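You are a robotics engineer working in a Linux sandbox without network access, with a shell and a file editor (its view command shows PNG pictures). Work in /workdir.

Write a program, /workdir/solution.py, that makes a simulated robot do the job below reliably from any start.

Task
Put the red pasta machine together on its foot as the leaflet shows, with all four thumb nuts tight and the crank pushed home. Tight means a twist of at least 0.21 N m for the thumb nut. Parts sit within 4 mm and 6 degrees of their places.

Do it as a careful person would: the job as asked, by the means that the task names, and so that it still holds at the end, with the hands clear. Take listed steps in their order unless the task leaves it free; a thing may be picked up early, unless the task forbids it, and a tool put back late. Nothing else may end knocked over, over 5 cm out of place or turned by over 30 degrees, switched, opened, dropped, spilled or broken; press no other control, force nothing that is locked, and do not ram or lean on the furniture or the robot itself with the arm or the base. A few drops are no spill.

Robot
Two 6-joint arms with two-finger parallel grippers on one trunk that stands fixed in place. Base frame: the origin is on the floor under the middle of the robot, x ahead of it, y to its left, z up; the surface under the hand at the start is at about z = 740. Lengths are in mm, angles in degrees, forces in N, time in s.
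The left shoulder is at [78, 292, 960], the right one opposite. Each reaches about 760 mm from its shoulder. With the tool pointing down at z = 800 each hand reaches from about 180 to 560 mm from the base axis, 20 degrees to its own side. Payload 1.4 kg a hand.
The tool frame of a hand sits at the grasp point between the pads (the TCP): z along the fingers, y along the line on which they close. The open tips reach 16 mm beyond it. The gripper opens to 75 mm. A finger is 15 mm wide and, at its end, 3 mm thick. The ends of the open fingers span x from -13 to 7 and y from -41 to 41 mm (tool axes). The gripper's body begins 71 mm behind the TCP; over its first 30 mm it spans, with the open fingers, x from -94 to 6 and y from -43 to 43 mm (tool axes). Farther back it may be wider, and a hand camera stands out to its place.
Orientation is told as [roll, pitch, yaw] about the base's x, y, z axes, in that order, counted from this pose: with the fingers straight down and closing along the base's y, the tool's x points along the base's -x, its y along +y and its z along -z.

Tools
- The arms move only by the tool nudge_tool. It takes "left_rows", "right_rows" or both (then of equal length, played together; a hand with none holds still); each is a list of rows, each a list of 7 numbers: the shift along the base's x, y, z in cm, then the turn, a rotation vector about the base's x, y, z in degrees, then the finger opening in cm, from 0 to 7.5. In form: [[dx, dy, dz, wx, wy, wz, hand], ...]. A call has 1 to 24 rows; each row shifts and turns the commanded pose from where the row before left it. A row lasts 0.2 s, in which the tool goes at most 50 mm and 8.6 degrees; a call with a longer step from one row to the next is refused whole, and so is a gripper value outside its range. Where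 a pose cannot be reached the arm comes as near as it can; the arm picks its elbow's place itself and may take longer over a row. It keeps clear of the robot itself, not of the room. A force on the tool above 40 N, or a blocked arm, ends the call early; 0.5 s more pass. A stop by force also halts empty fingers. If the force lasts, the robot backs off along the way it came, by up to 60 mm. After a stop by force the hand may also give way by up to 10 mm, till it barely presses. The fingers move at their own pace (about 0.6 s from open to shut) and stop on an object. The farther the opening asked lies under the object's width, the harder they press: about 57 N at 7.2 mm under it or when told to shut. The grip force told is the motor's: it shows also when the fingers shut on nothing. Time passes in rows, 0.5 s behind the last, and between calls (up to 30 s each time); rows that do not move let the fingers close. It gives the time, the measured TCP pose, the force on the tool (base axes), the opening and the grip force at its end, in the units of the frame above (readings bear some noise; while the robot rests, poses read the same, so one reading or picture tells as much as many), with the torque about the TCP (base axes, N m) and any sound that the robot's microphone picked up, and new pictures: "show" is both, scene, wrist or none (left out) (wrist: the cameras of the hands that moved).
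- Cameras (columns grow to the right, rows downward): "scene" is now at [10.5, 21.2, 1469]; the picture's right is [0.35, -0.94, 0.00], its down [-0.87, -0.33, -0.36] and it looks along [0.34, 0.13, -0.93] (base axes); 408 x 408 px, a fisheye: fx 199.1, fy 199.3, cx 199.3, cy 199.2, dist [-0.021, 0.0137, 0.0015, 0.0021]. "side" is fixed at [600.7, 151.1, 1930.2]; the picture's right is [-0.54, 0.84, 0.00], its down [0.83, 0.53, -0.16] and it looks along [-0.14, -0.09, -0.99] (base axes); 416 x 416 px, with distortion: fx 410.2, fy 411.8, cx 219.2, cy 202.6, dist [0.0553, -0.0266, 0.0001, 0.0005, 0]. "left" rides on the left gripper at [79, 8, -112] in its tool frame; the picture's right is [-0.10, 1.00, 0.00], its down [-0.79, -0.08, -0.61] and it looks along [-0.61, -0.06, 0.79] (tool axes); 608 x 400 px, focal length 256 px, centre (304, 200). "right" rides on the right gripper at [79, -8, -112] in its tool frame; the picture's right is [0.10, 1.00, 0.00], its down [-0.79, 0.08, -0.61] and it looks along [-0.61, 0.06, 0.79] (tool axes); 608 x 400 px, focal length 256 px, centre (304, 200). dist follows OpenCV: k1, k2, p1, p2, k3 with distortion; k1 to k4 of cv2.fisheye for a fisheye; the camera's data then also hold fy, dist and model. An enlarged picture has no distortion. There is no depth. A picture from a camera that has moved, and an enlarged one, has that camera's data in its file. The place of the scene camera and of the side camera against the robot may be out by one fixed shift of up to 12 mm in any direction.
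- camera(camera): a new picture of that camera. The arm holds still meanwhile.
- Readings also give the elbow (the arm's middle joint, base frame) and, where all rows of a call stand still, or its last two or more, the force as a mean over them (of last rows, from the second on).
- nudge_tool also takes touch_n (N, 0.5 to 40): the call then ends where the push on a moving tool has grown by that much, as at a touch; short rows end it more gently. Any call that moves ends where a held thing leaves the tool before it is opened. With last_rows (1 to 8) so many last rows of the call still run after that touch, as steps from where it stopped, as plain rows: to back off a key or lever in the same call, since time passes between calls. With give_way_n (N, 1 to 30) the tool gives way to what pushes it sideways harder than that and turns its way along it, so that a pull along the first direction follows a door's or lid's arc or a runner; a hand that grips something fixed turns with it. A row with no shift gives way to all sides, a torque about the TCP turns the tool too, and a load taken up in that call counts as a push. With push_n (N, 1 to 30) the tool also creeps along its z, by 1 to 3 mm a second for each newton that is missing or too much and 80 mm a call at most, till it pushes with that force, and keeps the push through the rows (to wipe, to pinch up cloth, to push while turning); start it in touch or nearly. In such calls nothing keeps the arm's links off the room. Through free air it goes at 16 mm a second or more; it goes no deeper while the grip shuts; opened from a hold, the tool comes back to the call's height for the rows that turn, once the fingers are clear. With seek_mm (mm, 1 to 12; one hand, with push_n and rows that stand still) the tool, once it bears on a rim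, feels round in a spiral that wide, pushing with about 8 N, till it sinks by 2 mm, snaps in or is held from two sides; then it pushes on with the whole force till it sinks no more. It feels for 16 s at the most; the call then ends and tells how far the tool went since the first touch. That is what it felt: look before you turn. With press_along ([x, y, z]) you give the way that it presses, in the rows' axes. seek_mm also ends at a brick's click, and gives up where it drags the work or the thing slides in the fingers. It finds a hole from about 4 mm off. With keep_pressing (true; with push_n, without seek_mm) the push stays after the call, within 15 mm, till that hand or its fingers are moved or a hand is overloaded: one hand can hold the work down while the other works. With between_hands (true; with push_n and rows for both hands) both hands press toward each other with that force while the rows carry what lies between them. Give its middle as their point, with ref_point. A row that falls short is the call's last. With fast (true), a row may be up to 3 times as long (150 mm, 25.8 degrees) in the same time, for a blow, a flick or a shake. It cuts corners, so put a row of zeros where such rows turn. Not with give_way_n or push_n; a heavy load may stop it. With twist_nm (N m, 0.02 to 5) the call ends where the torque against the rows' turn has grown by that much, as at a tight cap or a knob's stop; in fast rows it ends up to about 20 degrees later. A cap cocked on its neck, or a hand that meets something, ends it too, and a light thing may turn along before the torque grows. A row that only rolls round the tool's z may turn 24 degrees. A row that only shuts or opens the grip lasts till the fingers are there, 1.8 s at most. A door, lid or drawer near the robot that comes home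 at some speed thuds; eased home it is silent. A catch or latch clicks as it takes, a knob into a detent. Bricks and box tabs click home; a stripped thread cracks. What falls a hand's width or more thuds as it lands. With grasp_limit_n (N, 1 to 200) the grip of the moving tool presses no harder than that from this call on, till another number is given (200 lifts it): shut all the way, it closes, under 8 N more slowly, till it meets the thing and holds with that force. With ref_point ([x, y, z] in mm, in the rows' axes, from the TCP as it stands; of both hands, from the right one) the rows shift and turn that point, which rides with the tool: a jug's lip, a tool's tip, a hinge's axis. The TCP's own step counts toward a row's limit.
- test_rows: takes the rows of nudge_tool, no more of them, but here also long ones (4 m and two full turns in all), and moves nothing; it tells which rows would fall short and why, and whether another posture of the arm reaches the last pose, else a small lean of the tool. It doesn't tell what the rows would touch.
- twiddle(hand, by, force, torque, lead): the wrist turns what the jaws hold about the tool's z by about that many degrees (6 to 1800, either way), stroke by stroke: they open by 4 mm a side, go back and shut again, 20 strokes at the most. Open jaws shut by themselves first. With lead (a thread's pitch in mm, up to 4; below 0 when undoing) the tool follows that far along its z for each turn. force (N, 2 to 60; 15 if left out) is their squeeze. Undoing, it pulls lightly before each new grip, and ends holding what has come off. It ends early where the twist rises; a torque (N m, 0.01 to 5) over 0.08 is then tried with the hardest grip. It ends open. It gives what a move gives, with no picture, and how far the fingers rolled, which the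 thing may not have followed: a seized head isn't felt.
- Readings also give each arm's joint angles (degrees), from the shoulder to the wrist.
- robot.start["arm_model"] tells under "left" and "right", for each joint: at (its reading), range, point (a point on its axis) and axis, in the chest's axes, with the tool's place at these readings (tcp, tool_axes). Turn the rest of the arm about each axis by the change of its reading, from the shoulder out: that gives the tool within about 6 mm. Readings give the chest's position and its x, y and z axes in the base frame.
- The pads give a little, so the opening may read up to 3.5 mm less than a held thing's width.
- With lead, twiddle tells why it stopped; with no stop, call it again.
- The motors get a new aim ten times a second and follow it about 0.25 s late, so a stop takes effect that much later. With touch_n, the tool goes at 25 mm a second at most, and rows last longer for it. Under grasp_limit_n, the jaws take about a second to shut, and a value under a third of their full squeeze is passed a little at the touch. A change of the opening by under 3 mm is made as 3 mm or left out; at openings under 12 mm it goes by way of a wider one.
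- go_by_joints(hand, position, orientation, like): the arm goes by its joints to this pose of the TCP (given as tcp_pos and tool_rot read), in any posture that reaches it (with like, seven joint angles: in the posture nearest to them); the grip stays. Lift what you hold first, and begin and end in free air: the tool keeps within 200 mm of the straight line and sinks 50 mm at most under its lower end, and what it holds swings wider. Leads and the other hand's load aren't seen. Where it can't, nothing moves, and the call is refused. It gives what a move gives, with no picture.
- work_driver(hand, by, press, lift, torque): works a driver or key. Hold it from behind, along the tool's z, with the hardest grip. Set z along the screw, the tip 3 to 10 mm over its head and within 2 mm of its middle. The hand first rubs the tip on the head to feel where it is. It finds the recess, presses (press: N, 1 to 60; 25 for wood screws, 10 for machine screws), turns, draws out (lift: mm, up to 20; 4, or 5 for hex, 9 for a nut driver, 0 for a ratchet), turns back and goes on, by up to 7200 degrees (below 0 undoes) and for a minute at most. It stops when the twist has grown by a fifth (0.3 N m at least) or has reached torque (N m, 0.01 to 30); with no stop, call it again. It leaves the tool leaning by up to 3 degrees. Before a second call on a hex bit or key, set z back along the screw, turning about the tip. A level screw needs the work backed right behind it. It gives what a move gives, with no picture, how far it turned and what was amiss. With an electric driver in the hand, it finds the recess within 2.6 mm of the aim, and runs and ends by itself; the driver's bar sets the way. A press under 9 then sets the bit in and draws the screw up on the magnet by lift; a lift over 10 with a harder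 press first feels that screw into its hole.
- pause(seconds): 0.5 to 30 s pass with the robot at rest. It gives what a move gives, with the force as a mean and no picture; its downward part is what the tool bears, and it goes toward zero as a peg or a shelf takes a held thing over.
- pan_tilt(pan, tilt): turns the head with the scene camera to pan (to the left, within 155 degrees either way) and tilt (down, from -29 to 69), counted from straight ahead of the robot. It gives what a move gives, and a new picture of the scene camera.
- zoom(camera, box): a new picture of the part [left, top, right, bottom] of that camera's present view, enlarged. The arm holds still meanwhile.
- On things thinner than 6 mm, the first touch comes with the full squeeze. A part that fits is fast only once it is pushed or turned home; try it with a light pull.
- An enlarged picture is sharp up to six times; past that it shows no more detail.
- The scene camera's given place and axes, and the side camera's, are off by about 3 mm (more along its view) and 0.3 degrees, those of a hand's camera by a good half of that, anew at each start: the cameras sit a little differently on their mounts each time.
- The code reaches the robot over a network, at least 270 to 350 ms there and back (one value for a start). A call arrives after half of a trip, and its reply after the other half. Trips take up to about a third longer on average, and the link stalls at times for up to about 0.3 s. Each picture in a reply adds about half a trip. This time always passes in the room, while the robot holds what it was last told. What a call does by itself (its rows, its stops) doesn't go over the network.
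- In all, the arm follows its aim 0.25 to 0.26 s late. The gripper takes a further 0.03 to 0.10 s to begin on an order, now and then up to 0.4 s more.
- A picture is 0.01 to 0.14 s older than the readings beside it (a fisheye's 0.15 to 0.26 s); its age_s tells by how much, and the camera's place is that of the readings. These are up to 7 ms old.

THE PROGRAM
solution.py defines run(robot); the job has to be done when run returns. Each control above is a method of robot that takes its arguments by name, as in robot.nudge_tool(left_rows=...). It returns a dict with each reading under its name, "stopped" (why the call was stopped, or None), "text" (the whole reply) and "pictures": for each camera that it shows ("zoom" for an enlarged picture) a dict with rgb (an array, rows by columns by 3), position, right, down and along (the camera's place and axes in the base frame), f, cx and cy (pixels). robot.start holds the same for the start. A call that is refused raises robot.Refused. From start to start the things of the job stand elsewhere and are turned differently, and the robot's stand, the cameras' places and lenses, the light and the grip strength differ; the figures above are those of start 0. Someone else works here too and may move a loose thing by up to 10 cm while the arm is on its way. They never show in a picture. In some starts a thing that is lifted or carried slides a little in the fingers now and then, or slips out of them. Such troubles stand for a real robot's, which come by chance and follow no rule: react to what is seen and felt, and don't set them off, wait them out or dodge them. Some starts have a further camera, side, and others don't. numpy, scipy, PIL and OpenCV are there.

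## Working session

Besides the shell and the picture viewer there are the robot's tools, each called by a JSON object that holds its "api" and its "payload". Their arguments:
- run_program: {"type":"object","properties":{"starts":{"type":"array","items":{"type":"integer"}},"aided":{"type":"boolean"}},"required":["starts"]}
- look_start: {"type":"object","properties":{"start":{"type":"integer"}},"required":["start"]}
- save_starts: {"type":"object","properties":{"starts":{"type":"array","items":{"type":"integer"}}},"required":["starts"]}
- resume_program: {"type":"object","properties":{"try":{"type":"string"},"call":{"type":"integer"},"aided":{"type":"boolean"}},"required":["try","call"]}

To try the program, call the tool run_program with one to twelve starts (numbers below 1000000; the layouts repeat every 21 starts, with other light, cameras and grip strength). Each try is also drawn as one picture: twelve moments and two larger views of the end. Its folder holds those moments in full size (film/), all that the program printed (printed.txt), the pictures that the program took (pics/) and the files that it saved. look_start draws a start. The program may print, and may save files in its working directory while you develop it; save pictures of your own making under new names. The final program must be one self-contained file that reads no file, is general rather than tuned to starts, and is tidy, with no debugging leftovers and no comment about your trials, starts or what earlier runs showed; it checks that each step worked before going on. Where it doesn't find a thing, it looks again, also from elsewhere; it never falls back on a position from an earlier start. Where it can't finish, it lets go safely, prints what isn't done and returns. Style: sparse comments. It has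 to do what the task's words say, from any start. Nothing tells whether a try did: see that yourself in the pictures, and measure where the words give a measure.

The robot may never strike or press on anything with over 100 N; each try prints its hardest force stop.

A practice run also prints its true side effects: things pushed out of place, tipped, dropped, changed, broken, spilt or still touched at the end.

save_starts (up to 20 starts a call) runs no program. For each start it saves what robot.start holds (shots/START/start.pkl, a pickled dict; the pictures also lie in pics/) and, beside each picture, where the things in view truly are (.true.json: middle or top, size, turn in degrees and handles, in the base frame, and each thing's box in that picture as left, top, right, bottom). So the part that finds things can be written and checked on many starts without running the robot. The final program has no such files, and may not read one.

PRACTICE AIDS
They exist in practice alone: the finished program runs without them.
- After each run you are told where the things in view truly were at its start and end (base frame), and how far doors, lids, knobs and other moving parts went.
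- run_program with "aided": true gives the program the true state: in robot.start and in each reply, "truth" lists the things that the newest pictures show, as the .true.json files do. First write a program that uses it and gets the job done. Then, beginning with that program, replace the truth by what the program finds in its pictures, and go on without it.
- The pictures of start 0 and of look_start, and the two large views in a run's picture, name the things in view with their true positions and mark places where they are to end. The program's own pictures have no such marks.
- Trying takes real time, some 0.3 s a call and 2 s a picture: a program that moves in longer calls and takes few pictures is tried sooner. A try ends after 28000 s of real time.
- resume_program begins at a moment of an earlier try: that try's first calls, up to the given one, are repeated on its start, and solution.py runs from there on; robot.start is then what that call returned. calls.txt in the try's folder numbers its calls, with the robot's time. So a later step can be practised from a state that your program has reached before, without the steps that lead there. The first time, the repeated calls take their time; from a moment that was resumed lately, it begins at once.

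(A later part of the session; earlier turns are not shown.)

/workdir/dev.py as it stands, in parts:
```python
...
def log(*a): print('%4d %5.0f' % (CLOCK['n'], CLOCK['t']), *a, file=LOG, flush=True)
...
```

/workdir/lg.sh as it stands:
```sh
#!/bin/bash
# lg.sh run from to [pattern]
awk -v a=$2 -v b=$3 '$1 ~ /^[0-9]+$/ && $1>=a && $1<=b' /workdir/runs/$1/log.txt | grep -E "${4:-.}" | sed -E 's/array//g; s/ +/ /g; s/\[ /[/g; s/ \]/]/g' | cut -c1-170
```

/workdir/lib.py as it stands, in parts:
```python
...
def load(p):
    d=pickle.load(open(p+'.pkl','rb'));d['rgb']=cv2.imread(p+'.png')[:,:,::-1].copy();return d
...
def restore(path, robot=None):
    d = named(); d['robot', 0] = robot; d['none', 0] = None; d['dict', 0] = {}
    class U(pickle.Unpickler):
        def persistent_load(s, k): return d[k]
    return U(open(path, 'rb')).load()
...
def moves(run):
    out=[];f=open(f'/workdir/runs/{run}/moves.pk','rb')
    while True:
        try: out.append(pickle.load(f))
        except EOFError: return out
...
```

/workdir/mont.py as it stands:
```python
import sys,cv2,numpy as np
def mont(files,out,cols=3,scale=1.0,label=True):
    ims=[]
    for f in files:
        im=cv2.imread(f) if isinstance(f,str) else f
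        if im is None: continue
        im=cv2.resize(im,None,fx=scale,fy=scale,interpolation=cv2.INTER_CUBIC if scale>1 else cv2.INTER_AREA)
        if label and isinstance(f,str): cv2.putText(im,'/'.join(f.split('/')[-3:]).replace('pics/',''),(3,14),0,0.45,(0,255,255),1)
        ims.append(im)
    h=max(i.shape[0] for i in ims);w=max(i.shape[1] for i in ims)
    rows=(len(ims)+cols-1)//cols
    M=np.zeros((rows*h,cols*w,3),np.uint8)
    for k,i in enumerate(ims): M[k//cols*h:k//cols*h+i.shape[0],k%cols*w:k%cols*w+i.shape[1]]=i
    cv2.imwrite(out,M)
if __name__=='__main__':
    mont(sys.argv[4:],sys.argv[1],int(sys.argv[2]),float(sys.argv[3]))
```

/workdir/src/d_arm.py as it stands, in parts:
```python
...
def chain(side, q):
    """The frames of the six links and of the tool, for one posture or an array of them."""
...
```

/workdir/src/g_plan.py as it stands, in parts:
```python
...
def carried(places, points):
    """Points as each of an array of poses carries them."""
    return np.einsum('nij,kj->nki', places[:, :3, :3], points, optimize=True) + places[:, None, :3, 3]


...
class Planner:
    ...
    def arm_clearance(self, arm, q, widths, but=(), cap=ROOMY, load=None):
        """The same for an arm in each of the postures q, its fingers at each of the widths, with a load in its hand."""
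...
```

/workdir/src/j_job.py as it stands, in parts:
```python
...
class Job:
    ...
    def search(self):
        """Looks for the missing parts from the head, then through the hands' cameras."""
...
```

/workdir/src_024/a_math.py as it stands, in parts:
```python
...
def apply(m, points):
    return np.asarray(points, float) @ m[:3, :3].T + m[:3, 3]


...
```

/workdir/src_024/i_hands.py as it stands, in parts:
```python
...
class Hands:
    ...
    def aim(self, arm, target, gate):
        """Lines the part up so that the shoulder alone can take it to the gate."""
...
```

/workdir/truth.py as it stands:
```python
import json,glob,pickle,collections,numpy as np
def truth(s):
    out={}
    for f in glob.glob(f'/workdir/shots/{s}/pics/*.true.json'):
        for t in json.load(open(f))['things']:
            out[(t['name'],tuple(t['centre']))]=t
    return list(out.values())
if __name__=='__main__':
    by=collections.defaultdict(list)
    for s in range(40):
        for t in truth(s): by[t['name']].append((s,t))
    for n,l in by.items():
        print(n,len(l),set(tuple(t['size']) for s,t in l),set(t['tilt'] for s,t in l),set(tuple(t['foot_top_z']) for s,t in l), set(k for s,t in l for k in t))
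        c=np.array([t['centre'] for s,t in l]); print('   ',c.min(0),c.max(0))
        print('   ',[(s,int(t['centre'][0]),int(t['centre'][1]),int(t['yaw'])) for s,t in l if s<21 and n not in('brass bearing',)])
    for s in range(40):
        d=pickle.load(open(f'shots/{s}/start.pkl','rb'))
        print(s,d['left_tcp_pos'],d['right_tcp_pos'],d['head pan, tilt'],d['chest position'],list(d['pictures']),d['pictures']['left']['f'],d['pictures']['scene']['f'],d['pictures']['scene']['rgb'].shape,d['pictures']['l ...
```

```bash
cd /workdir && grep -h "would meet" runs/014_start13/log.txt runs/021_start28/log.txt | cut -c1-220; cat > t_body.py <<'E'
from lib import *
import re
rows=[]
for d in sorted(glob.glob('runs/0*_start*/moves.pk')):
    f=open(d,'rb'); bad={int(l.split()[0]) for l in open(d.replace('moves.pk','log.txt')) if 'would meet' in l}
    while True:
        try: m=pickle.load(f)
        except Exception: break
        if 'aims' not in m or len(m['aims'])==0: continue
        try: L=chain(m['side'],np.vstack([m['aims'],m['q']]))
        except Exception: continue
        c=carried(L[6],np.array([(85,0,-120.)]))[:,0]; b=carried(L[6],np.array([(-84,0,-95.)]))[:,0]; w=L[4][:,:3,3]
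        P=np.stack([c,b,w],1); ok=(P[...,2]<960); x=np.where(ok,P[...,0],999); i,k=np.unravel_index(np.argmin(x),x.shape)
        hit = m['n'] in bad or m['n']-1 in bad
        if x.min()<215 or hit: rows.append((round(x.min()),d[5:16],m['n'],'HIT' if hit else '',k,P[i,k].round(), P[-1,k].round() if hit else ''))
for r in sorted(rows,key=lambda r:r[0])[:60]:
    if not (r[1]=='024_start22' and r[2]>272): print(*r)
E
python t_body.py
```

```text
  72   136   TEXT None ["right hand out of reach, approached as far as the arm can: row 13 (row 13: the arm would meet the robot's body; short by 17.0 mm and 0.0 degrees)"]
  74   138   TEXT None ["right hand out of reach, approached as far as the arm can: row 1 (row 1: the arm would meet the robot's body; short by 8.0 mm and 1.0 degrees)"]
  75   143   TEXT None ["right hand out of reach, approached as far as the arm can: row 19 (row 19: the arm would meet the robot's body; short by 3.0 mm and 0.0 degrees)"]
1112  2250   TEXT None ["left hand out of reach, approached as far as the arm can: row 1 (row 1: the arm would meet the robot's body; short by 9.0 mm and 1.0 degrees)", 'stops so far: 1, the hardest at 40 N']
109 014_start13 77  0 [109.  17. 932.] 
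114 014_start13 76 HIT 0 [114.  13. 915.] [114.  13. 915.]
120 014_start13 75 HIT 0 [120.  30. 877.] [120.  30. 877.]
126 014_start13 72 HIT 0 [126.  37. 879.] [126.  37. 879.]
126 014_start13 74 HIT 0 [126.  38. 879.] [126.  38. 879.]
168 021_start28 126  0 [168.  65. 949.] 
168 024_start22 271 HIT 0 [168. 320. 844.] [184. 323. 845.]
174 023_start70 74  0 [174. 184. 921.] 
174 023_start70 80  0 [174. 186. 928.] 
175 023_start70 76  0 [175. 189. 892.] 
175 023_start70 78  0 [175. 190. 885.] 
175 024_start22 269 HIT 0 [175. 327. 841.] [184. 323. 845.]
177 021_start28 1113 HIT 0 [177. -56. 830.] [183. -55. 873.]
177 023_start70 79  0 [177. 186. 883.] 
181 020_start19 84  0 [ 181. -167.  840.] 
181 021_start28 1110  0 [181. -56. 868.] 
185 013_start1/ 44  0 [ 185. -116.  869.] 
185 021_start28 124  0 [185. 145. 911.] 
187 013_start1/ 46  0 [ 187. -115.  910.] 
187 021_start28 120  0 [187. 137. 874.] 
187 021_start28 1114  0 [187. -62. 907.] 
187 024_start33 545  0 [187. 186. 859.] 
187 024_start33 547  0 [187. 190. 824.] 
188 013_start1/ 45  0 [ 188. -116.  868.] 
188 021_start28 123  0 [188. 141. 847.] 
188 021_start30 64  0 [188. 361. 960.] 
189 021_start28 122  0 [189. 141. 847.] 
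189 021_start37 99  0 [189. 352. 879.] 
189 021_start41 1372  0 [ 189. -350.  868.] 
189 021_start41 1374  0 [ 189. -351.  835.] 
190 013_start1/ 42  0 [ 190. -110.  894.] 
190 013_start1/ 43  0 [ 190. -114.  855.] 
190 014_start1/ 37  0 [ 190. -120.  901.] 
190 021_start28 936  0 [190. 208. 867.] 
190 021_start30 428  0 [190. -39. 873.] 
190 021_start37 103  0 [190. 353. 891.] 
191 015_start1/ 39  0 [ 191. -121.  902.] 
191 021_start37 101  0 [191. 353. 847.] 
191 021_start41 1376  0 [ 191. -351.  890.] 
191 024_start33 549  0 [191. 185. 878.] 
192 013_start1/ 37  0 [ 192. -119.  902.] 
192 018_start1/ 36  0 [ 192. -122.  904.] 
192 019_start20 1059  0 [192. 193. 888.] 
192 019_start20 1061  0 [192. 191. 855.] 
192 021_start28 805  0 [192. 199. 867.] 
192 021_start28 807  0 [192. 194. 837.] 
192 021_start28 809  0 [192. 196. 831.] 
192 021_start37 102  0 [192. 354. 847.] 
192 021_start41 1375  0 [ 192. -351.  847.] 
```

```bash
cd /workdir && for s in 23 27 33; do echo "-- $s"; grep -E "   crank \[|pushed|  crank  *\[" runs/024_start$s/log.txt | grep -v " q 0" | sed -E 's/ +/ /g' | cut -c1-110; done; ./lg.sh 024_start33 407 504 "fix|ended|sink|TROUB|glance"; ./lg.sh 024_start33 230 253 | grep -v "pulse\|cpu\|CHECKP" | cut -c1-150
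```

```text
-- 23
1144 2559 crank [-0.32 -0.75 -0.85 2.58 -3.22 -0.34] None
1155 2581 pushed [-0.39 -0. -0.08 0.28 -0.19 -0.17] [-0.2 -0.6 -1.3]
1159 2584 crank [-0.4 -1.72 -0.25 3.07 -8.41 1.41] None
1162 2588 crank [ 0.2 -1.54 -0.71 2.92 -7.19 -0.29] None
1173 2612 pushed [-0.68 -0.32 0.45 0.28 0.33 -0.1 ] [ 0.1 -1.6 -0.1]
1177 2616 crank [ 0.03 -1.53 -0.61 2.73 -5.74 -0.06] None
1181 2620 crank [ 0.36 -1.27 -0.9 2.83 -5.48 -0.31] None
1191 2642 pushed [-0.43 -0.3 0.33 0.21 0.4 -0.16] [-1.5 -0.6 0.5]
1195 2645 crank [-0.29 -2.04 -0.27 3.27 -8.66 1.42] None
1198 2649 crank [ 0.16 -1.87 -0.55 3.36 -8.09 0.11] None
1207 2670 pushed [-0.06 -1.38 1.58 0.1 0.37 -0.21] [-0.3 -0.7 -0.1]
1211 2674 crank [ 0.36 -1.54 -0.9 2.67 -3.64 -0.01] None
1215 2679 crank [ 0.31 -1.54 -0.73 2.92 -4.24 -0.13] None
1224 2698 pushed [-0.49 -0.34 0.96 0.54 0.48 -0.06] [-2.3 -0.2 0.4]
1228 2702 crank [ 0.26 -1.61 -0.85 2.69 -1.07 -0.38] None
-- 27
1145 2519 crank [ 0.45 -1.3 -0.95 2.45 -4.43 0.17] None
1156 2543 pushed [-0.15 0.05 0.1 0.27 0.13 -0.08] [ 0.4 -0.6 0.1]
1160 2547 crank [ 0.05 -1.56 -0.82 2.51 -1.49 -1.13] None
-- 33
1229 2688 crank [-0.2 -3.72 -1.09 2.97 -3.43 -1.24] None
1239 2709 pushed [-1.05 0.48 0.29 0.13 0.14 0.23] [ 0.4 -0.1 0.4]
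1243 2713 crank [ 0.3 -1.46 -0.57 2.32 3.35 -0.49] None
 407 874 glance [-0.56 0.14 1.09 0.02 0.07 -0.07] q 0.78 n 2906
 407 874 fix [-0.93 0.64 1.7 0.15 0.39 -0.24] q 0.86 n 750
 426 914 sink 0 at [0.88 0.68 0.61 -0.04 -0.07 -0.2] stop -2.5 [2.2 -0.5 2.5]
 427 914 ended at [-2.4 1.03 2.22 -0.66 0.78 -0.2] aside 0.0
 431 918 glance [-0.15 -0.11 0.53 0.1 0.47 0.07] q 0.81 n 3807
 431 918 fix [-1.79 0.76 2.68 -0.21 -0.33 -0.57] q 0.82 n 1073
 431 918 TROUBLE the bearing does not sit right
 435 924 glance [0.18 0.04 -0.2 -0.07 0.12 0.06] q 0.80 n 3761
 435 924 fix [-0.46 -0.02 0.55 0.24 -0.58 -0.02] q 0.81 n 1071
 438 927 glance [-0.16 -0.04 0.21 -0.05 0.03 0.01] q 0.80 n 3495
 438 927 fix [0.72 0.22 -0.96 -0.43 0.48 -0.31] q 0.78 n 1068
 452 951 ended at [-1.86 0.68 3.07 -1.34 1.39 -0.64] aside 0.0
 456 955 glance [-0.04 0.01 0.01 0.13 -0.09 -0.05] q 0.82 n 3830
 456 955 fix [-1.39 0.7 3.29 -0.18 0.5 -0.06] q 0.81 n 1072
 456 955 TROUBLE the bearing does not sit right
 460 960 glance [-1.33 -0.55 1.38 -0.05 0.09 0.04] q 0.78 n 3730
 460 960 fix [-0.25 0.16 0.15 0.2 -0.09 -0.2] q 0.83 n 1081
 463 964 glance [-0.4 -0.07 0.25 0.02 0.12 -0.09] q 0.78 n 3524
 463 964 fix [0.12 -0.09 -0.7 -0.72 -0.2 -0.3] q 0.81 n 1077
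 476 989 sink 0 at [1.17 0.43 0.41 -0.2 -0.26 -0.46] stop -2.5 [1.5 0.5 0.6]
 477 989 ended at [-0.72 0.23 1.9 -2.06 0.71 -1.94] aside 0.0
 481 993 glance [1.4 0.56 -1.19 0.07 -0.19 0.04] q 0.82 n 3831
 481 993 fix [-1.02 0.91 2.99 0.11 -0.01 0.28] q 0.79 n 1070
 481 993 TROUBLE the bearing does not sit right
 485 999 glance [-0.92 -0.51 0.82 -0.11 0.07 0.03] q 0.78 n 3766
 485 999 fix [-0.37 0.02 0.05 -0.54 0.03 -0.32] q 0.84 n 1067
 488 1002 glance [-0.43 -0.01 0.31 0.07 0.08 -0.08] q 0.78 n 3471
 488 1002 fix [0.33 0.11 -0.62 -0.13 0.31 -0.3] q 0.79 n 1081
 499 1024 sink 0 at [-0.01 1.27 1.12 0.06 -0.04 -0.38] stop -2.5 [0.2 -0.1 0.]
 500 1024 ended at [-0.92 0.48 2.03 -1.27 0.14 -0.7] aside 0.0
 504 1028 glance [1.4 0.56 -1.18 0.06 -0.18 0.07] q 0.82 n 3822
 504 1028 fix [-0.87 0.83 2.72 -0.5 0.39 0.03] q 0.81 n 1065
 230 508 glance [0.19 0.05 -0.07 -0.02 -0.08 0.05] q 0.81 n 5098
 230 508 fix [-1.01 -1.28 2.28 -1.2 3.76 0.07] q 0.77 n 1625
 230 508 == scraper right from [707.86 -137.66 747.5] to [305. 275. 740.] cost 12.0 final 0 rough 0 gap 9 lean 45 45 slant [0. 0. 0.] pinch [0. 40. 12
 231 511 reset moved [0.05 0.01 0. -0.01 0.01 0.02]
 233 518 travel right 23 rows; miss [0.13 0.31 -0.01 -0.11 0.11 -0.07] [-0.72 0.81 -2.92] bias [0.04 -0.28 -0.24 0.03 -0.02 0.05]
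 234 518 spot [(([-2.49, 1.67, -1.9 , -0.74, -0.56, -0.61]), 'agree 0.89 q 0.87 shown 1.00')]
 236 521 spot [(([-4.62, 1.21, -0.52, 0.16, 0.57, 0.08]), 'agree 0.76 q 0.87 shown 1.00')]
 237 524 at 14 miss in tool [-0.18 -0.74 -0.8 0.26 1.47 -0.05]
 238 525 at 2 miss in tool [1.49 -0.86 -0.11 0.08 0.27 -0.19]
 239 527 grazed at [-1.86 -0.33 -1.15 -0.13 0.48 0.11]
 240 528 width 3.1 of 4
 242 530 load [1.67 -2.11 2.42 -0.24 -0.35 -0.05] q 0.86 n 643
 243 538 TEXT stopped in row 24 (right hand): the arm was blocked; the commanded pose is now the measured one ['stopped in row 24 (right hand): the ar
 243 538 TROUBLE stopped in row 24 (right hand): the arm was blocked; the commanded pose is now the measured one
 245 543 reset moved [-0.05 0.01 -0.01 0.01 0.08 -0.08]
 246 547 TEXT stopped in row 12 (right hand): the force on the tool passed its limit at 45 N (the readings are from after the stop); the commanded pos
 246 547 TROUBLE stopped in row 12 (right hand): the force on the tool passed its limit at 45 N (the readings are from after the stop); the commanded 
 248 552 reset moved [-0.06 0.01 0.01 0.01 0.14 -0.09]
 249 555 travel right 10 rows; miss [-0.04 -0.24 0.25 0.21 -0. 0.1] [-0.48 -1.47 0.34] bias [0.01 -0.35 0.15 -0.32 -0.02 0.02]
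 250 555 load [0.04 0.27 0.79 1.22 0.24 -0.12] q 0.82 n 692
 251 559 set down at [1.14 3.44 5.97 1.17 0.25 -0.18]
 253 562 == scraper left from [306.17 278.28 747.5] to [498.76 52.37 828.] cost 3.8 final 1 rough 0 gap 9 lean 18 18 slant [0. 0. 0.] pinch [0. 20. 10
```

```bash
cd /workdir && python - <<'E'
from lib import *
f=open('runs/024_start33/moves.pk','rb')
job=restore('runs/024_start33/ck_0230.pk'); P=job.planner; arm=job.arms[1]; print('left q',job.arms[0].q, job.arms[0].parked)
while True:
    try: m=pickle.load(f)
    except EOFError: break
    if 241<=m['n']<=249 and m['by']=='follow': 
        print(m['n'],m['by'],'q0',m['q0'],'q',m['q'],len(m['aims']), 'tcp', chain(m['side'],m['q'])[6][:3,3].round(), m['force']); 
        for i,a in enumerate(m['aims']):
          if (m['n']==243 and 17<i<27) or (m['n']==246 and 7<i<14):
            L=chain(m['side'],a); print('  ',i,a.round(), 'tcp',L[6][:3,3].round(),'cam',apply(L[6],(85,0,-120)).round(),'wrist',L[4][:3,3].round(), 'elbow',L[2][:3,3].round(), P.arm_clearance(arm,a[None],[4],[],60).round())
E
ls runs/024_start33/film | tr '\n' ' '; ls runs/024_start33/n | grep -E "^02(4|5[0-3])"
```

```text
left q [ -8.02 -24.97 107.79  75.32  89.73  -0.1 ] True
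241 follow q0 [ 20.7   69.94  53.7   17.78 114.6   28.79] q [ 21.    65.41  52.26  24.16 114.92  29.14] 7 tcp [ 656. -125.  802.] [4.1 1.5 0.1]
243 follow q0 [ 21.    65.41  52.26  24.16 114.92  29.14] q [ 43.64  46.43  75.89  13.27 100.1  -10.21] 31 tcp [509.  77. 863.] [ 2.9 -0.5  0.6]
   18 [45. 49. 75. 18. 86. -2.] tcp [457. 108. 830.] cam [365.   1. 872.] wrist [416.  53. 988.] elbow [ 215. -146. 1134.] [-3.]
   19 [47. 50. 76. 16. 84. -4.] tcp [439. 125. 822.] cam [357.  10. 863.] wrist [403.  65. 979.] elbow [ 211. -139. 1131.] [-4.]
   20 [49. 50. 77. 15. 81. -7.] tcp [420. 141. 814.] cam [350.  18. 853.] wrist [390.  77. 970.] elbow [ 207. -132. 1128.] [10.]
   21 [51. 51. 77. 13. 79. -9.] tcp [401. 156. 806.] cam [342.  27. 844.] wrist [377.  88. 962.] elbow [ 203. -125. 1125.] [20.]
   22 [ 53.  52.  78.  11.  77. -12.] tcp [381. 170. 798.] cam [334.  36. 835.] wrist [363.  98. 953.] elbow [ 198. -118. 1123.] [26.]
   23 [ 55.  53.  79.  10.  75. -14.] tcp [360. 184. 790.] cam [326.  45. 825.] wrist [348. 108. 944.] elbow [ 193. -112. 1120.] [30.]
   24 [ 57.  54.  79.   8.  72. -16.] tcp [339. 196. 783.] cam [317.  54. 816.] wrist [333. 117. 936.] elbow [ 187. -106. 1117.] [26.]
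   25 [ 59.  54.  80.   7.  70. -19.] tcp [317. 207. 776.] cam [308.  63. 806.] wrist [318. 126. 927.] elbow [ 182.  -99. 1114.] [19.]
   26 [ 60.  55.  81.   6.  68. -21.] tcp [300. 214. 770.] cam [301.  70. 799.] wrist [306. 132. 921.] elbow [ 177.  -95. 1111.] [14.]
244 follow q0 [ 43.64  46.43  75.89  13.27 100.1  -10.21] q [ 44.19  42.89  67.51  25.71  98.91 -10.2 ] 11 tcp [502.  83. 923.] [1.6 1.6 0.2]
246 follow q0 [ 44.14  42.9   67.5   25.72  98.99 -10.28] q [ 48.97  44.61  77.81  12.21  93.48 -22.18] 14 tcp [465. 124. 870.] [-2.1 -3.4  1.5]
   8 [ 59.  54.  80.   7.  71. -20.] tcp [318. 210. 781.] cam [310.  66. 810.] wrist [316. 129. 932.] elbow [ 180.  -99. 1115.] [19.]
   9 [ 60.  55.  80.   6.  69. -21.] tcp [300. 215. 772.] cam [301.  71. 800.] wrist [306. 133. 923.] elbow [ 177.  -95. 1112.] [15.]
   10 [ 61.  55.  81.   5.  68. -21.] tcp [294. 217. 769.] cam [298.  73. 797.] wrist [303. 134. 919.] elbow [ 176.  -93. 1111.] [13.]
   11 [ 61.  55.  81.   5.  68. -21.] tcp [294. 217. 769.] cam [298.  73. 797.] wrist [303. 134. 919.] elbow [ 176.  -93. 1111.] [13.]
   12 [ 61.  55.  81.   5.  68. -21.] tcp [294. 217. 769.] cam [298.  73. 797.] wrist [303. 134. 919.] elbow [ 176.  -93. 1111.] [13.]
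   13 [ 60.  53.  79.   6.  69. -21.] tcp [307. 222. 792.] cam [305.  77. 817.] wrist [308. 135. 941.] elbow [ 175.  -99. 1118.] [11.]
247 follow q0 [ 48.97  44.61  77.81  12.21  93.48 -22.18] q [ 49.4   41.79  69.57  23.49  93.34 -22.2 ] 11 tcp [462. 128. 926.] [1.8 2.  0.3]
249 follow q0 [ 49.34  41.8   69.58  23.5   93.48 -22.29] q [ 60.23  53.42  79.44   6.98  69.19 -20.51] 12 tcp [305. 219. 789.] [ 0.4  0.9 -0.6]
00_0s.png 01_62s.png 02_164s.png 03_254s.png 04_404s.png 05_774s.png 06_953s.png 07_1302s.png 08_1615s.png 09_1974s.png 10_2575s.png 11_2724s.png 0242_load.jpg
0242_load.pk
0250_load.jpg
0250_load.pk
```

```bash
cd /workdir && ./lg.sh 024_start23 162 423 "==|led in|sink|ended|TROUB|goal" | sed -E 's/stop.*//; s/cost.*pinch/pinch/' | cut -c1-110
```

```text
 162 342 == scraper right from [334.17 -47.01 747.5] to [521.39 -98.69 828.] pinch [0. 0. 10.] [1. 0. 0.]
 172 357 goal [0. 0. 0. 0. 0. 180.] lean 26
 185 381 led in to [-0.94 2.85 -10.16 0.14 0.21 -0.13]
 186 384 sink 0 at [-1.06 2.58 10.98 0.53 0.34 -0.26] 
 187 390 sink 1 at [-1.42 3.58 10.56 0.73 0.3 -0.08] 
 188 395 sink 2 at [-1.74 4.19 10.28 1.13 0.36 -0.01] 
 190 395 ended at [-1.89 4.44 11.8 1.35 2.24 -0.1] aside -0.0
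 206 425 led in to [-1.26 1.71 0.85 0.85 0.13 -0.52]
 207 428 sink 0 at [-1.34 2.95 21.8 1.56 0.16 -0.5] 
 208 433 sink 1 at [-0.18 3.4 21.72 1.44 0.25 -0.48] 
 209 439 sink 2 at [0.13 3.72 21.52 1.44 0.23 -0.42] 
 211 439 ended at [0.81 3.41 21.14 1.96 0.23 -0.57] aside 2.6678272155812732
 221 461 led in to [1.86 3.05 2.22 0.96 -0.52 -1.05]
 222 463 sink 0 at [2.29 3.03 24.2 1.14 -0.7 -1.15] 
 223 469 sink 1 at [3.76 3.33 24.4 0.96 -0.86 -0.4] 
 224 475 sink 2 at [2.53 2.05 24.21 0.99 -0.42 -0.44] 
 226 475 ended at [2.93 3.25 23.37 0.38 -0.24 -0.32] aside 3.0
 231 490 led in to [-0.57 2.84 1.27 0.96 -0.06 -0.58]
 232 492 sink 0 at [-0.81 3.4 22.96 1.31 -0.16 -0.54] 
 233 498 sink 1 at [0.15 3.75 22.78 1.19 0.11 -0.44] 
 234 504 sink 2 at [0.3 4.15 22.49 1.23 0.09 -0.33] 
 236 504 ended at [0.33 4.28 22.1 1.3 1.05 -0.28] aside 3.0
 241 518 led in to [-0.84 -0.69 -0.56 -0.89 -0.56 -0.36]
 242 521 sink 0 at [-0.95 -0.85 21.29 -1. -0.27 -0.32] 
 243 526 sink 1 at [-0.55 -0.75 20.95 -1.08 -0.16 -0.3] 
 244 532 sink 2 at [-1.08 -0.48 20.89 -0.86 -0.1 -0.14] 
 246 532 ended at [-1.66 1.04 20.61 -1.75 0.52 0.33] aside 3.0
 261 560 led in to [-0.37 -0.66 -10.87 -0.29 0.13 -0.48]
 262 563 sink 0 at [-0.74 0.23 10.79 -0.35 0.14 -0.33] 
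 263 568 sink 1 at [-1.01 0.44 8.68 0.01 0.27 -0.18] 
 264 571 sink 0 at [-1.15 1.07 1.4 0.11 0.05 -0.09] 
 266 571 ended at [-1.64 10.46 4.07 0.32 3.61 0.09] aside 3.0
 266 571 TROUBLE the scraper does not go in
 273 593 == scraper right from [304.14 -102.34 747.5] to [521.39 -98.69 828.] pinch [0. 20. 10.] [1. 0. 0.]
 283 606 goal [0. 0. 0. 0. 0. 180.] lean 22
 295 631 led in to [6.72 3.45 4.84 1.25 -1.59 -0.77]
 296 634 sink 0 at [6.88 3.56 26.84 1.35 -1.81 -0.8] 
 297 640 sink 1 at [6.82 3.28 26.93 1.18 -1.43 -0.37] 
 298 645 sink 2 at [6.79 3.76 27.02 1.17 -1.33 -0.33] 
 300 645 ended at [7.92 3.38 24.71 1.49 -1.86 -0.21] aside -0.0
 309 665 led in to [1.32 0.45 1.73 0.36 -0.67 -0.33]
 310 668 sink 0 at [1.67 0.43 23.9 0.41 -0.88 -0.36] 
 311 674 sink 1 at [2.03 0.82 23.99 0.36 -0.61 -0.32] 
 312 679 sink 2 at [1.9 1.98 24.11 0.28 -0.41 -0.22] 
 314 679 ended at [2.65 1.89 23.4 0.33 -0.85 -0.07] aside 2.02236926460344
 330 709 led in to [6.86 2.85 3.96 1.35 -1.42 -0.99]
 331 712 sink 0 at [7.1 2.93 26.04 1.58 -1.76 -1.04] 
 332 718 sink 1 at [7.5 2.88 26.16 1.25 -1.35 -0.55] 
 333 723 sink 2 at [6.41 3.2 26.49 1.22 -1.19 -0.5] 
 335 723 ended at [8.29 3.08 23.32 0.47 -1.58 -1.08] aside 3.0
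 349 748 led in to [-1.23 -0.17 -11.25 -0.34 0.46 -0.2]
 350 751 sink 0 at [-1.26 0.31 4.57 -0.31 0.35 -0.14] 
 351 754 sink 0 at [-0.29 0.18 1.93 -0.03 -0.13 -0.19] 
 353 754 ended at [-0.8 1.23 3.21 1. 2.56 0.04] aside 3.0
 357 760 == scraper right from [479.33 -205.41 747.5] to [305. -100. 740.] pinch [0. 68.12 12.12] [1. 0. 0.]
 374 798 == scraper right from [307.9 -98.2 747.5] to [494.39 -98.73 828.] pinch [0. 20. 10.] [1. 0. 0.]
 383 811 goal [0. 0. 0. 0. 0. 180.] lean 16
 391 830 led in to [4.16 3.98 1.94 1.22 -1.05 -0.92]
 392 833 sink 0 at [4.58 3.6 23.94 1.39 -1.1 -1.02] 
 393 839 sink 1 at [5.1 4.03 23.89 1.15 -0.95 -0.49] 
 394 844 sink 2 at [5.07 3.67 23.97 1.01 -1. -0.4] 
 396 844 ended at [5.65 3.75 24.08 0.75 -1.47 -0.05] aside -0.0
 406 867 led in to [-0.63 2.15 0.19 1. 0.18 -0.75]
 407 869 sink 0 at [-0.69 2.51 22.21 1.15 0.19 -0.84] 
 408 875 sink 1 at [-0.16 2.23 21.72 0.99 0.15 -0.56] 
 409 881 sink 2 at [-0.18 3.08 21.51 1.07 0.18 -0.42] 
 411 881 ended at [0.4 3.29 21.47 1.81 -0.09 -0.37] aside 2.243487711987431
 415 893 led in to [-0.87 1.36 -8.58 0.31 0.18 -0.58]
 416 896 sink 0 at [-1.04 0.44 1.22 -0.16 0.85 -0.55] 
 417 899 sink 0 at [-0.77 -0.46 1.45 0.09 0.15 -0.61] 
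 419 899 ended at [-0.39 2.23 1.84 0.33 -0.36 -0.24] aside 3.0
 423 905 == bearing right from [410.36 42.5 755.] to [521.53 -185.69 840.] pinch [6.5 0. 24.] [-0. -1. -0.]
```

```bash
cd /workdir && R=runs/024_start23/n; ls $R | grep -E "^0(26[4-6]|29[0-9]|300|31[34])_.*jpg" | tr '\n' ' '; python mont.py v/a.png 3 0.7 $R/0266_load.jpg $R/0266_headload.jpg $R/0300_load.jpg $R/0300_headload.jpg $R/0314_load.jpg $R/0314_headload.jpg; ./lg.sh 024_start23 283 314 | cut -c1-140
```

```text
0265_anchor.jpg 0266_glance.jpg 0266_headload.jpg 0266_load.jpg 0293_anchor.jpg 0294_glance.jpg 0294_headload.jpg 0294_load.jpg 0299_anchor.jpg 0300_glance.jpg 0300_headload.jpg 0300_load.jpg 0313_anchor.jpg 0314_glance.jpg 0314_headload.jpg 0314_load.jpg  283 606 load [-0.43 6.4 -6.55 4.72 0.88 -0.2] q 0.83 n 772
 283 606 goal [0. 0. 0. 0. 0. 180.] lean 22
 284 613 travel right 22 rows; miss [0.05 -0.17 -1.01 -0.72 0.04 -0.18] [7.73 3.19 9.05] bias [0.01 -0.1 0.07 0.1 0.03 0.]
 285 613 anchor [-0.17 1.03 -0.55 0.23 -0. -0.03] q 0.78 n 2987
 286 613 glance [1.62 -0.13 -1.41 0.01 -0.06 0.14] q 0.77 n 3931
 286 613 load [-3.75 -1.35 5.1 2.82 0.8 2.5] q 0.84 n 818
 286 613 cpu 1.5
 288 618 anchor [0.39 -1.55 -0.48 -0.32 0.17 -0.29] q 0.77 n 3776
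 289 618 glance [0.47 0.29 -0.36 0.09 -0.09 -0.02] q 0.77 n 4071
 289 618 load [-0.19 -1.1 0.99 -0.53 0.4 -0.27] q 0.82 n 1059
 289 618 aim [-0.38 2.47 8.98 0.59 -0. 0.13] miss 2.6
 290 621 pulse [0. 0. 0. -0.36 0.64 -0.15] got [0.02 -0.02 0.03 -0.21 0.19 -0.21]
 290 621 aim [0.55 2.3 9.39 0.43 -0.31 0.24] miss 1.9
 291 622 pulse [0. 0. 0. -0.19 0.5 0.] got [0.02 -0.02 -0.03 -0.37 0.75 0.04]
 291 622 aim [3.12 0.72 10.46 -0. -0.93 -0.15] miss 1.2
 292 624 pulse [0. 0. 0. 0.22 -0.23 0.] got [-0.02 -0.01 0.01 -0. -0.04 0.01]
 293 624 anchor [0.31 0.67 0.67 0.12 0.07 -0.08] q 0.78 n 3833
 294 624 glance [-1.14 -0.14 0.82 -0.09 0.04 -0.07] q 0.76 n 3913
 294 624 load [-0.18 -0.28 0.65 0.24 0.02 0.08] q 0.81 n 1194
 294 624 aim [2.77 -0.05 10.51 0.04 -0.88 -0.06] miss 1.2
 295 631 led in to [6.72 3.45 4.84 1.25 -1.59 -0.77]
 296 634 sink 0 at [6.88 3.56 26.84 1.35 -1.81 -0.8] stop 18.0 [-0.4 -0.6 4.8]
 297 640 sink 1 at [6.82 3.28 26.93 1.18 -1.43 -0.37] stop 23.3 [3.6 -0.1 4.]
 298 645 sink 2 at [6.79 3.76 27.02 1.17 -1.33 -0.33] stop 23.4 [-0.7 -0.6 1.2]
 299 645 anchor [-1.16 0.35 -0.24 -0.2 0.43 -0.22] q 0.73 n 3821
 300 645 glance [-0.05 -0.02 0.3 0. -0.09 -0.03] q 0.77 n 4535
 300 645 load [0.06 -0.09 -2.73 0.12 -0.18 -0.05] q 0.80 n 1800
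 300 645 ended at [7.92 3.38 24.71 1.49 -1.86 -0.21] aside -0.0
 302 652 anchor [0.34 0.25 -0.45 -0.16 0.07 -0.09] q 0.76 n 3917
 303 652 glance [1.21 0.15 -1.34 0.07 0.14 0.08] q 0.77 n 3920
 303 652 load [0.94 0.48 0.11 -0.07 0.05 -0.76] q 0.85 n 1002
 303 652 aim [-2.37 0.37 3.15 0.15 1.28 -0.9] miss 3.3
 304 655 pulse [0. 0. 0. -0.67 0.21 -1.06] got [-0.04 0.01 0. -0.2 -0.01 -0.97]
 304 655 aim [-1.1 0.35 3.59 -0.14 0.8 -0.1] miss 1.8
 305 657 pulse [0. 0. 0. -0.47 0.13 -0.12] got [-0.03 -0.02 0.03 -0.78 0.41 -0.09]
 305 657 aim [2.52 -0.01 5.2 -0.23 -0.07 -0.25] miss 1.6
 306 658 pulse [0. 0. 0. 0.27 -0.34 0.] got [0.02 0.04 -0.01 0.27 -0.1 -0.01]
 307 658 anchor [0.08 0.11 -0.16 0.04 0.12 -0.06] q 0.76 n 3781
 308 658 glance [-1.07 -0.18 0.98 -0.01 -0.03 -0.06] q 0.76 n 3952
 308 658 load [-0.16 -0.12 0.23 0.17 0.24 0.16] q 0.86 n 1018
 308 658 aim [1.04 0.06 4.75 -0.2 0.41 0.01] miss 0.7
 309 665 led in to [1.32 0.45 1.73 0.36 -0.67 -0.33]
 310 668 sink 0 at [1.67 0.43 23.9 0.41 -0.88 -0.36] stop 18.0 [-1.1 0.3 3.7]
 311 674 sink 1 at [2.03 0.82 23.99 0.36 -0.61 -0.32] stop 20.4 [-0.1 0. 2.3]
 312 679 sink 2 at [1.9 1.98 24.11 0.28 -0.41 -0.22] stop 20.5 [-2. 0.5 0.8]
 313 679 anchor [-0.78 0.15 -0.18 -0.16 0.35 -0.26] q 0.73 n 3880
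 314 679 glance [1.14 0.1 -0.74 -0.06 -0.17 0.04] q 0.76 n 4452
 314 679 load [0.04 0.06 -0.91 -0.11 -0.16 -0.09] q 0.82 n 1608
 314 679 ended at [2.65 1.89 23.4 0.33 -0.85 -0.07] aside 2.02236926460344
```

View /workdir/v/a.png

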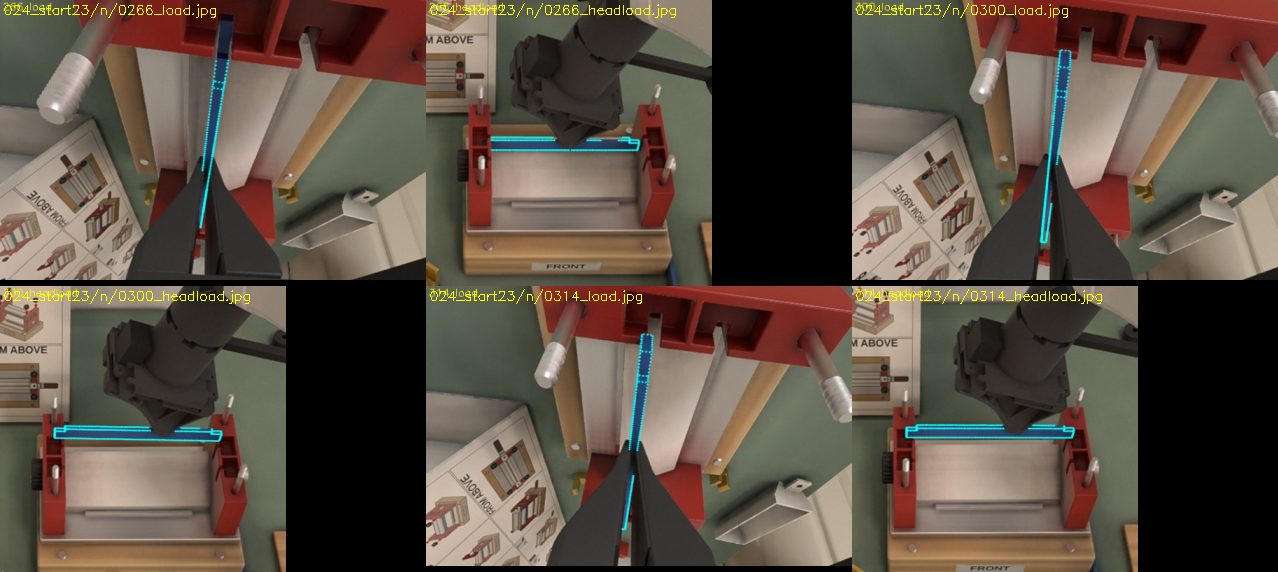

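```bash
cd /workdir && python - <<'E'
import re,glob,numpy as np
for d in sorted(glob.glob('runs/02[014]_start*')):
    out=[];kind=None;aim=None
    for l in open(d+'/log.txt'):
        m=re.search(r'== (\w+)',l)
        if m:
            kind=m.group(1)
            if kind=='scraper' and 'final 1' in l: out.append('|'+re.search(r'(left|right)',l).group(1)[0])
        if kind!='scraper': continue
        v=lambda:[float(x) for x in re.search(r'\[([^\]]*)\]',l).group(1).split()]
        if ' goal ' in l: out.append('L'+l.split()[-1])
        if '  aim [' in l: aim=v()
        if 'led in' in l: x=v(); out.append('(z%.0f>%.0f,x%.0f'%(aim[2],x[2],x[0]))
        if 'ended at' in l: x=v(); out.append('=%.0f)'%x[2])
    print(d[5:],''.join(out))
E
```

```text
020_start0 
020_start16 
020_start18 |rL34(z4>-3,x-1=1)
020_start19 
021_start21 
021_start28 |rL23(z9>-15,x-4=9)(z5>-9,x-2=6)(z-8>-11,x-1=2)|rL26(z3>-9,x-1=1)
021_start30 |rL25(z5>-8,x-1=12)(z7>-9,x-1=12)(z6>-8,x-2=1)|rL9(z6>-8,x-2=2)
021_start37 
021_start41 |rL45(z5>-14,x-2=1)|rL35(z6>-14,x-3=1)
024_start22 
024_start23 |rL26(z4>-10,x-1=12)(z6>1,x-1=21)(z5>2,x2=23)(z6>1,x-1=22)(z6>-1,x-1=21)(z4>-11,x-0=4)|rL22(z11>5,x7=25)(z5>2,x1=23)(z9>4,x7=23)(z5>-11,x-1=3)|rL16(z7>2,x4=24)(z5>0,x-1=21)(z4>-9,x-1=2)
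024_start27 |rL27(z3>3,x2=29)(z3>-8,x-1=3)|rL16(z5>-9,x-2=1)
024_start33 |rL44(z5>-8,x1=-0)|lL14(z7>-8,x-1=7)(z2>-11,x-1=5)|lL25(z3>-3,x-1=3)(z-0>-13,x-2=1)
```

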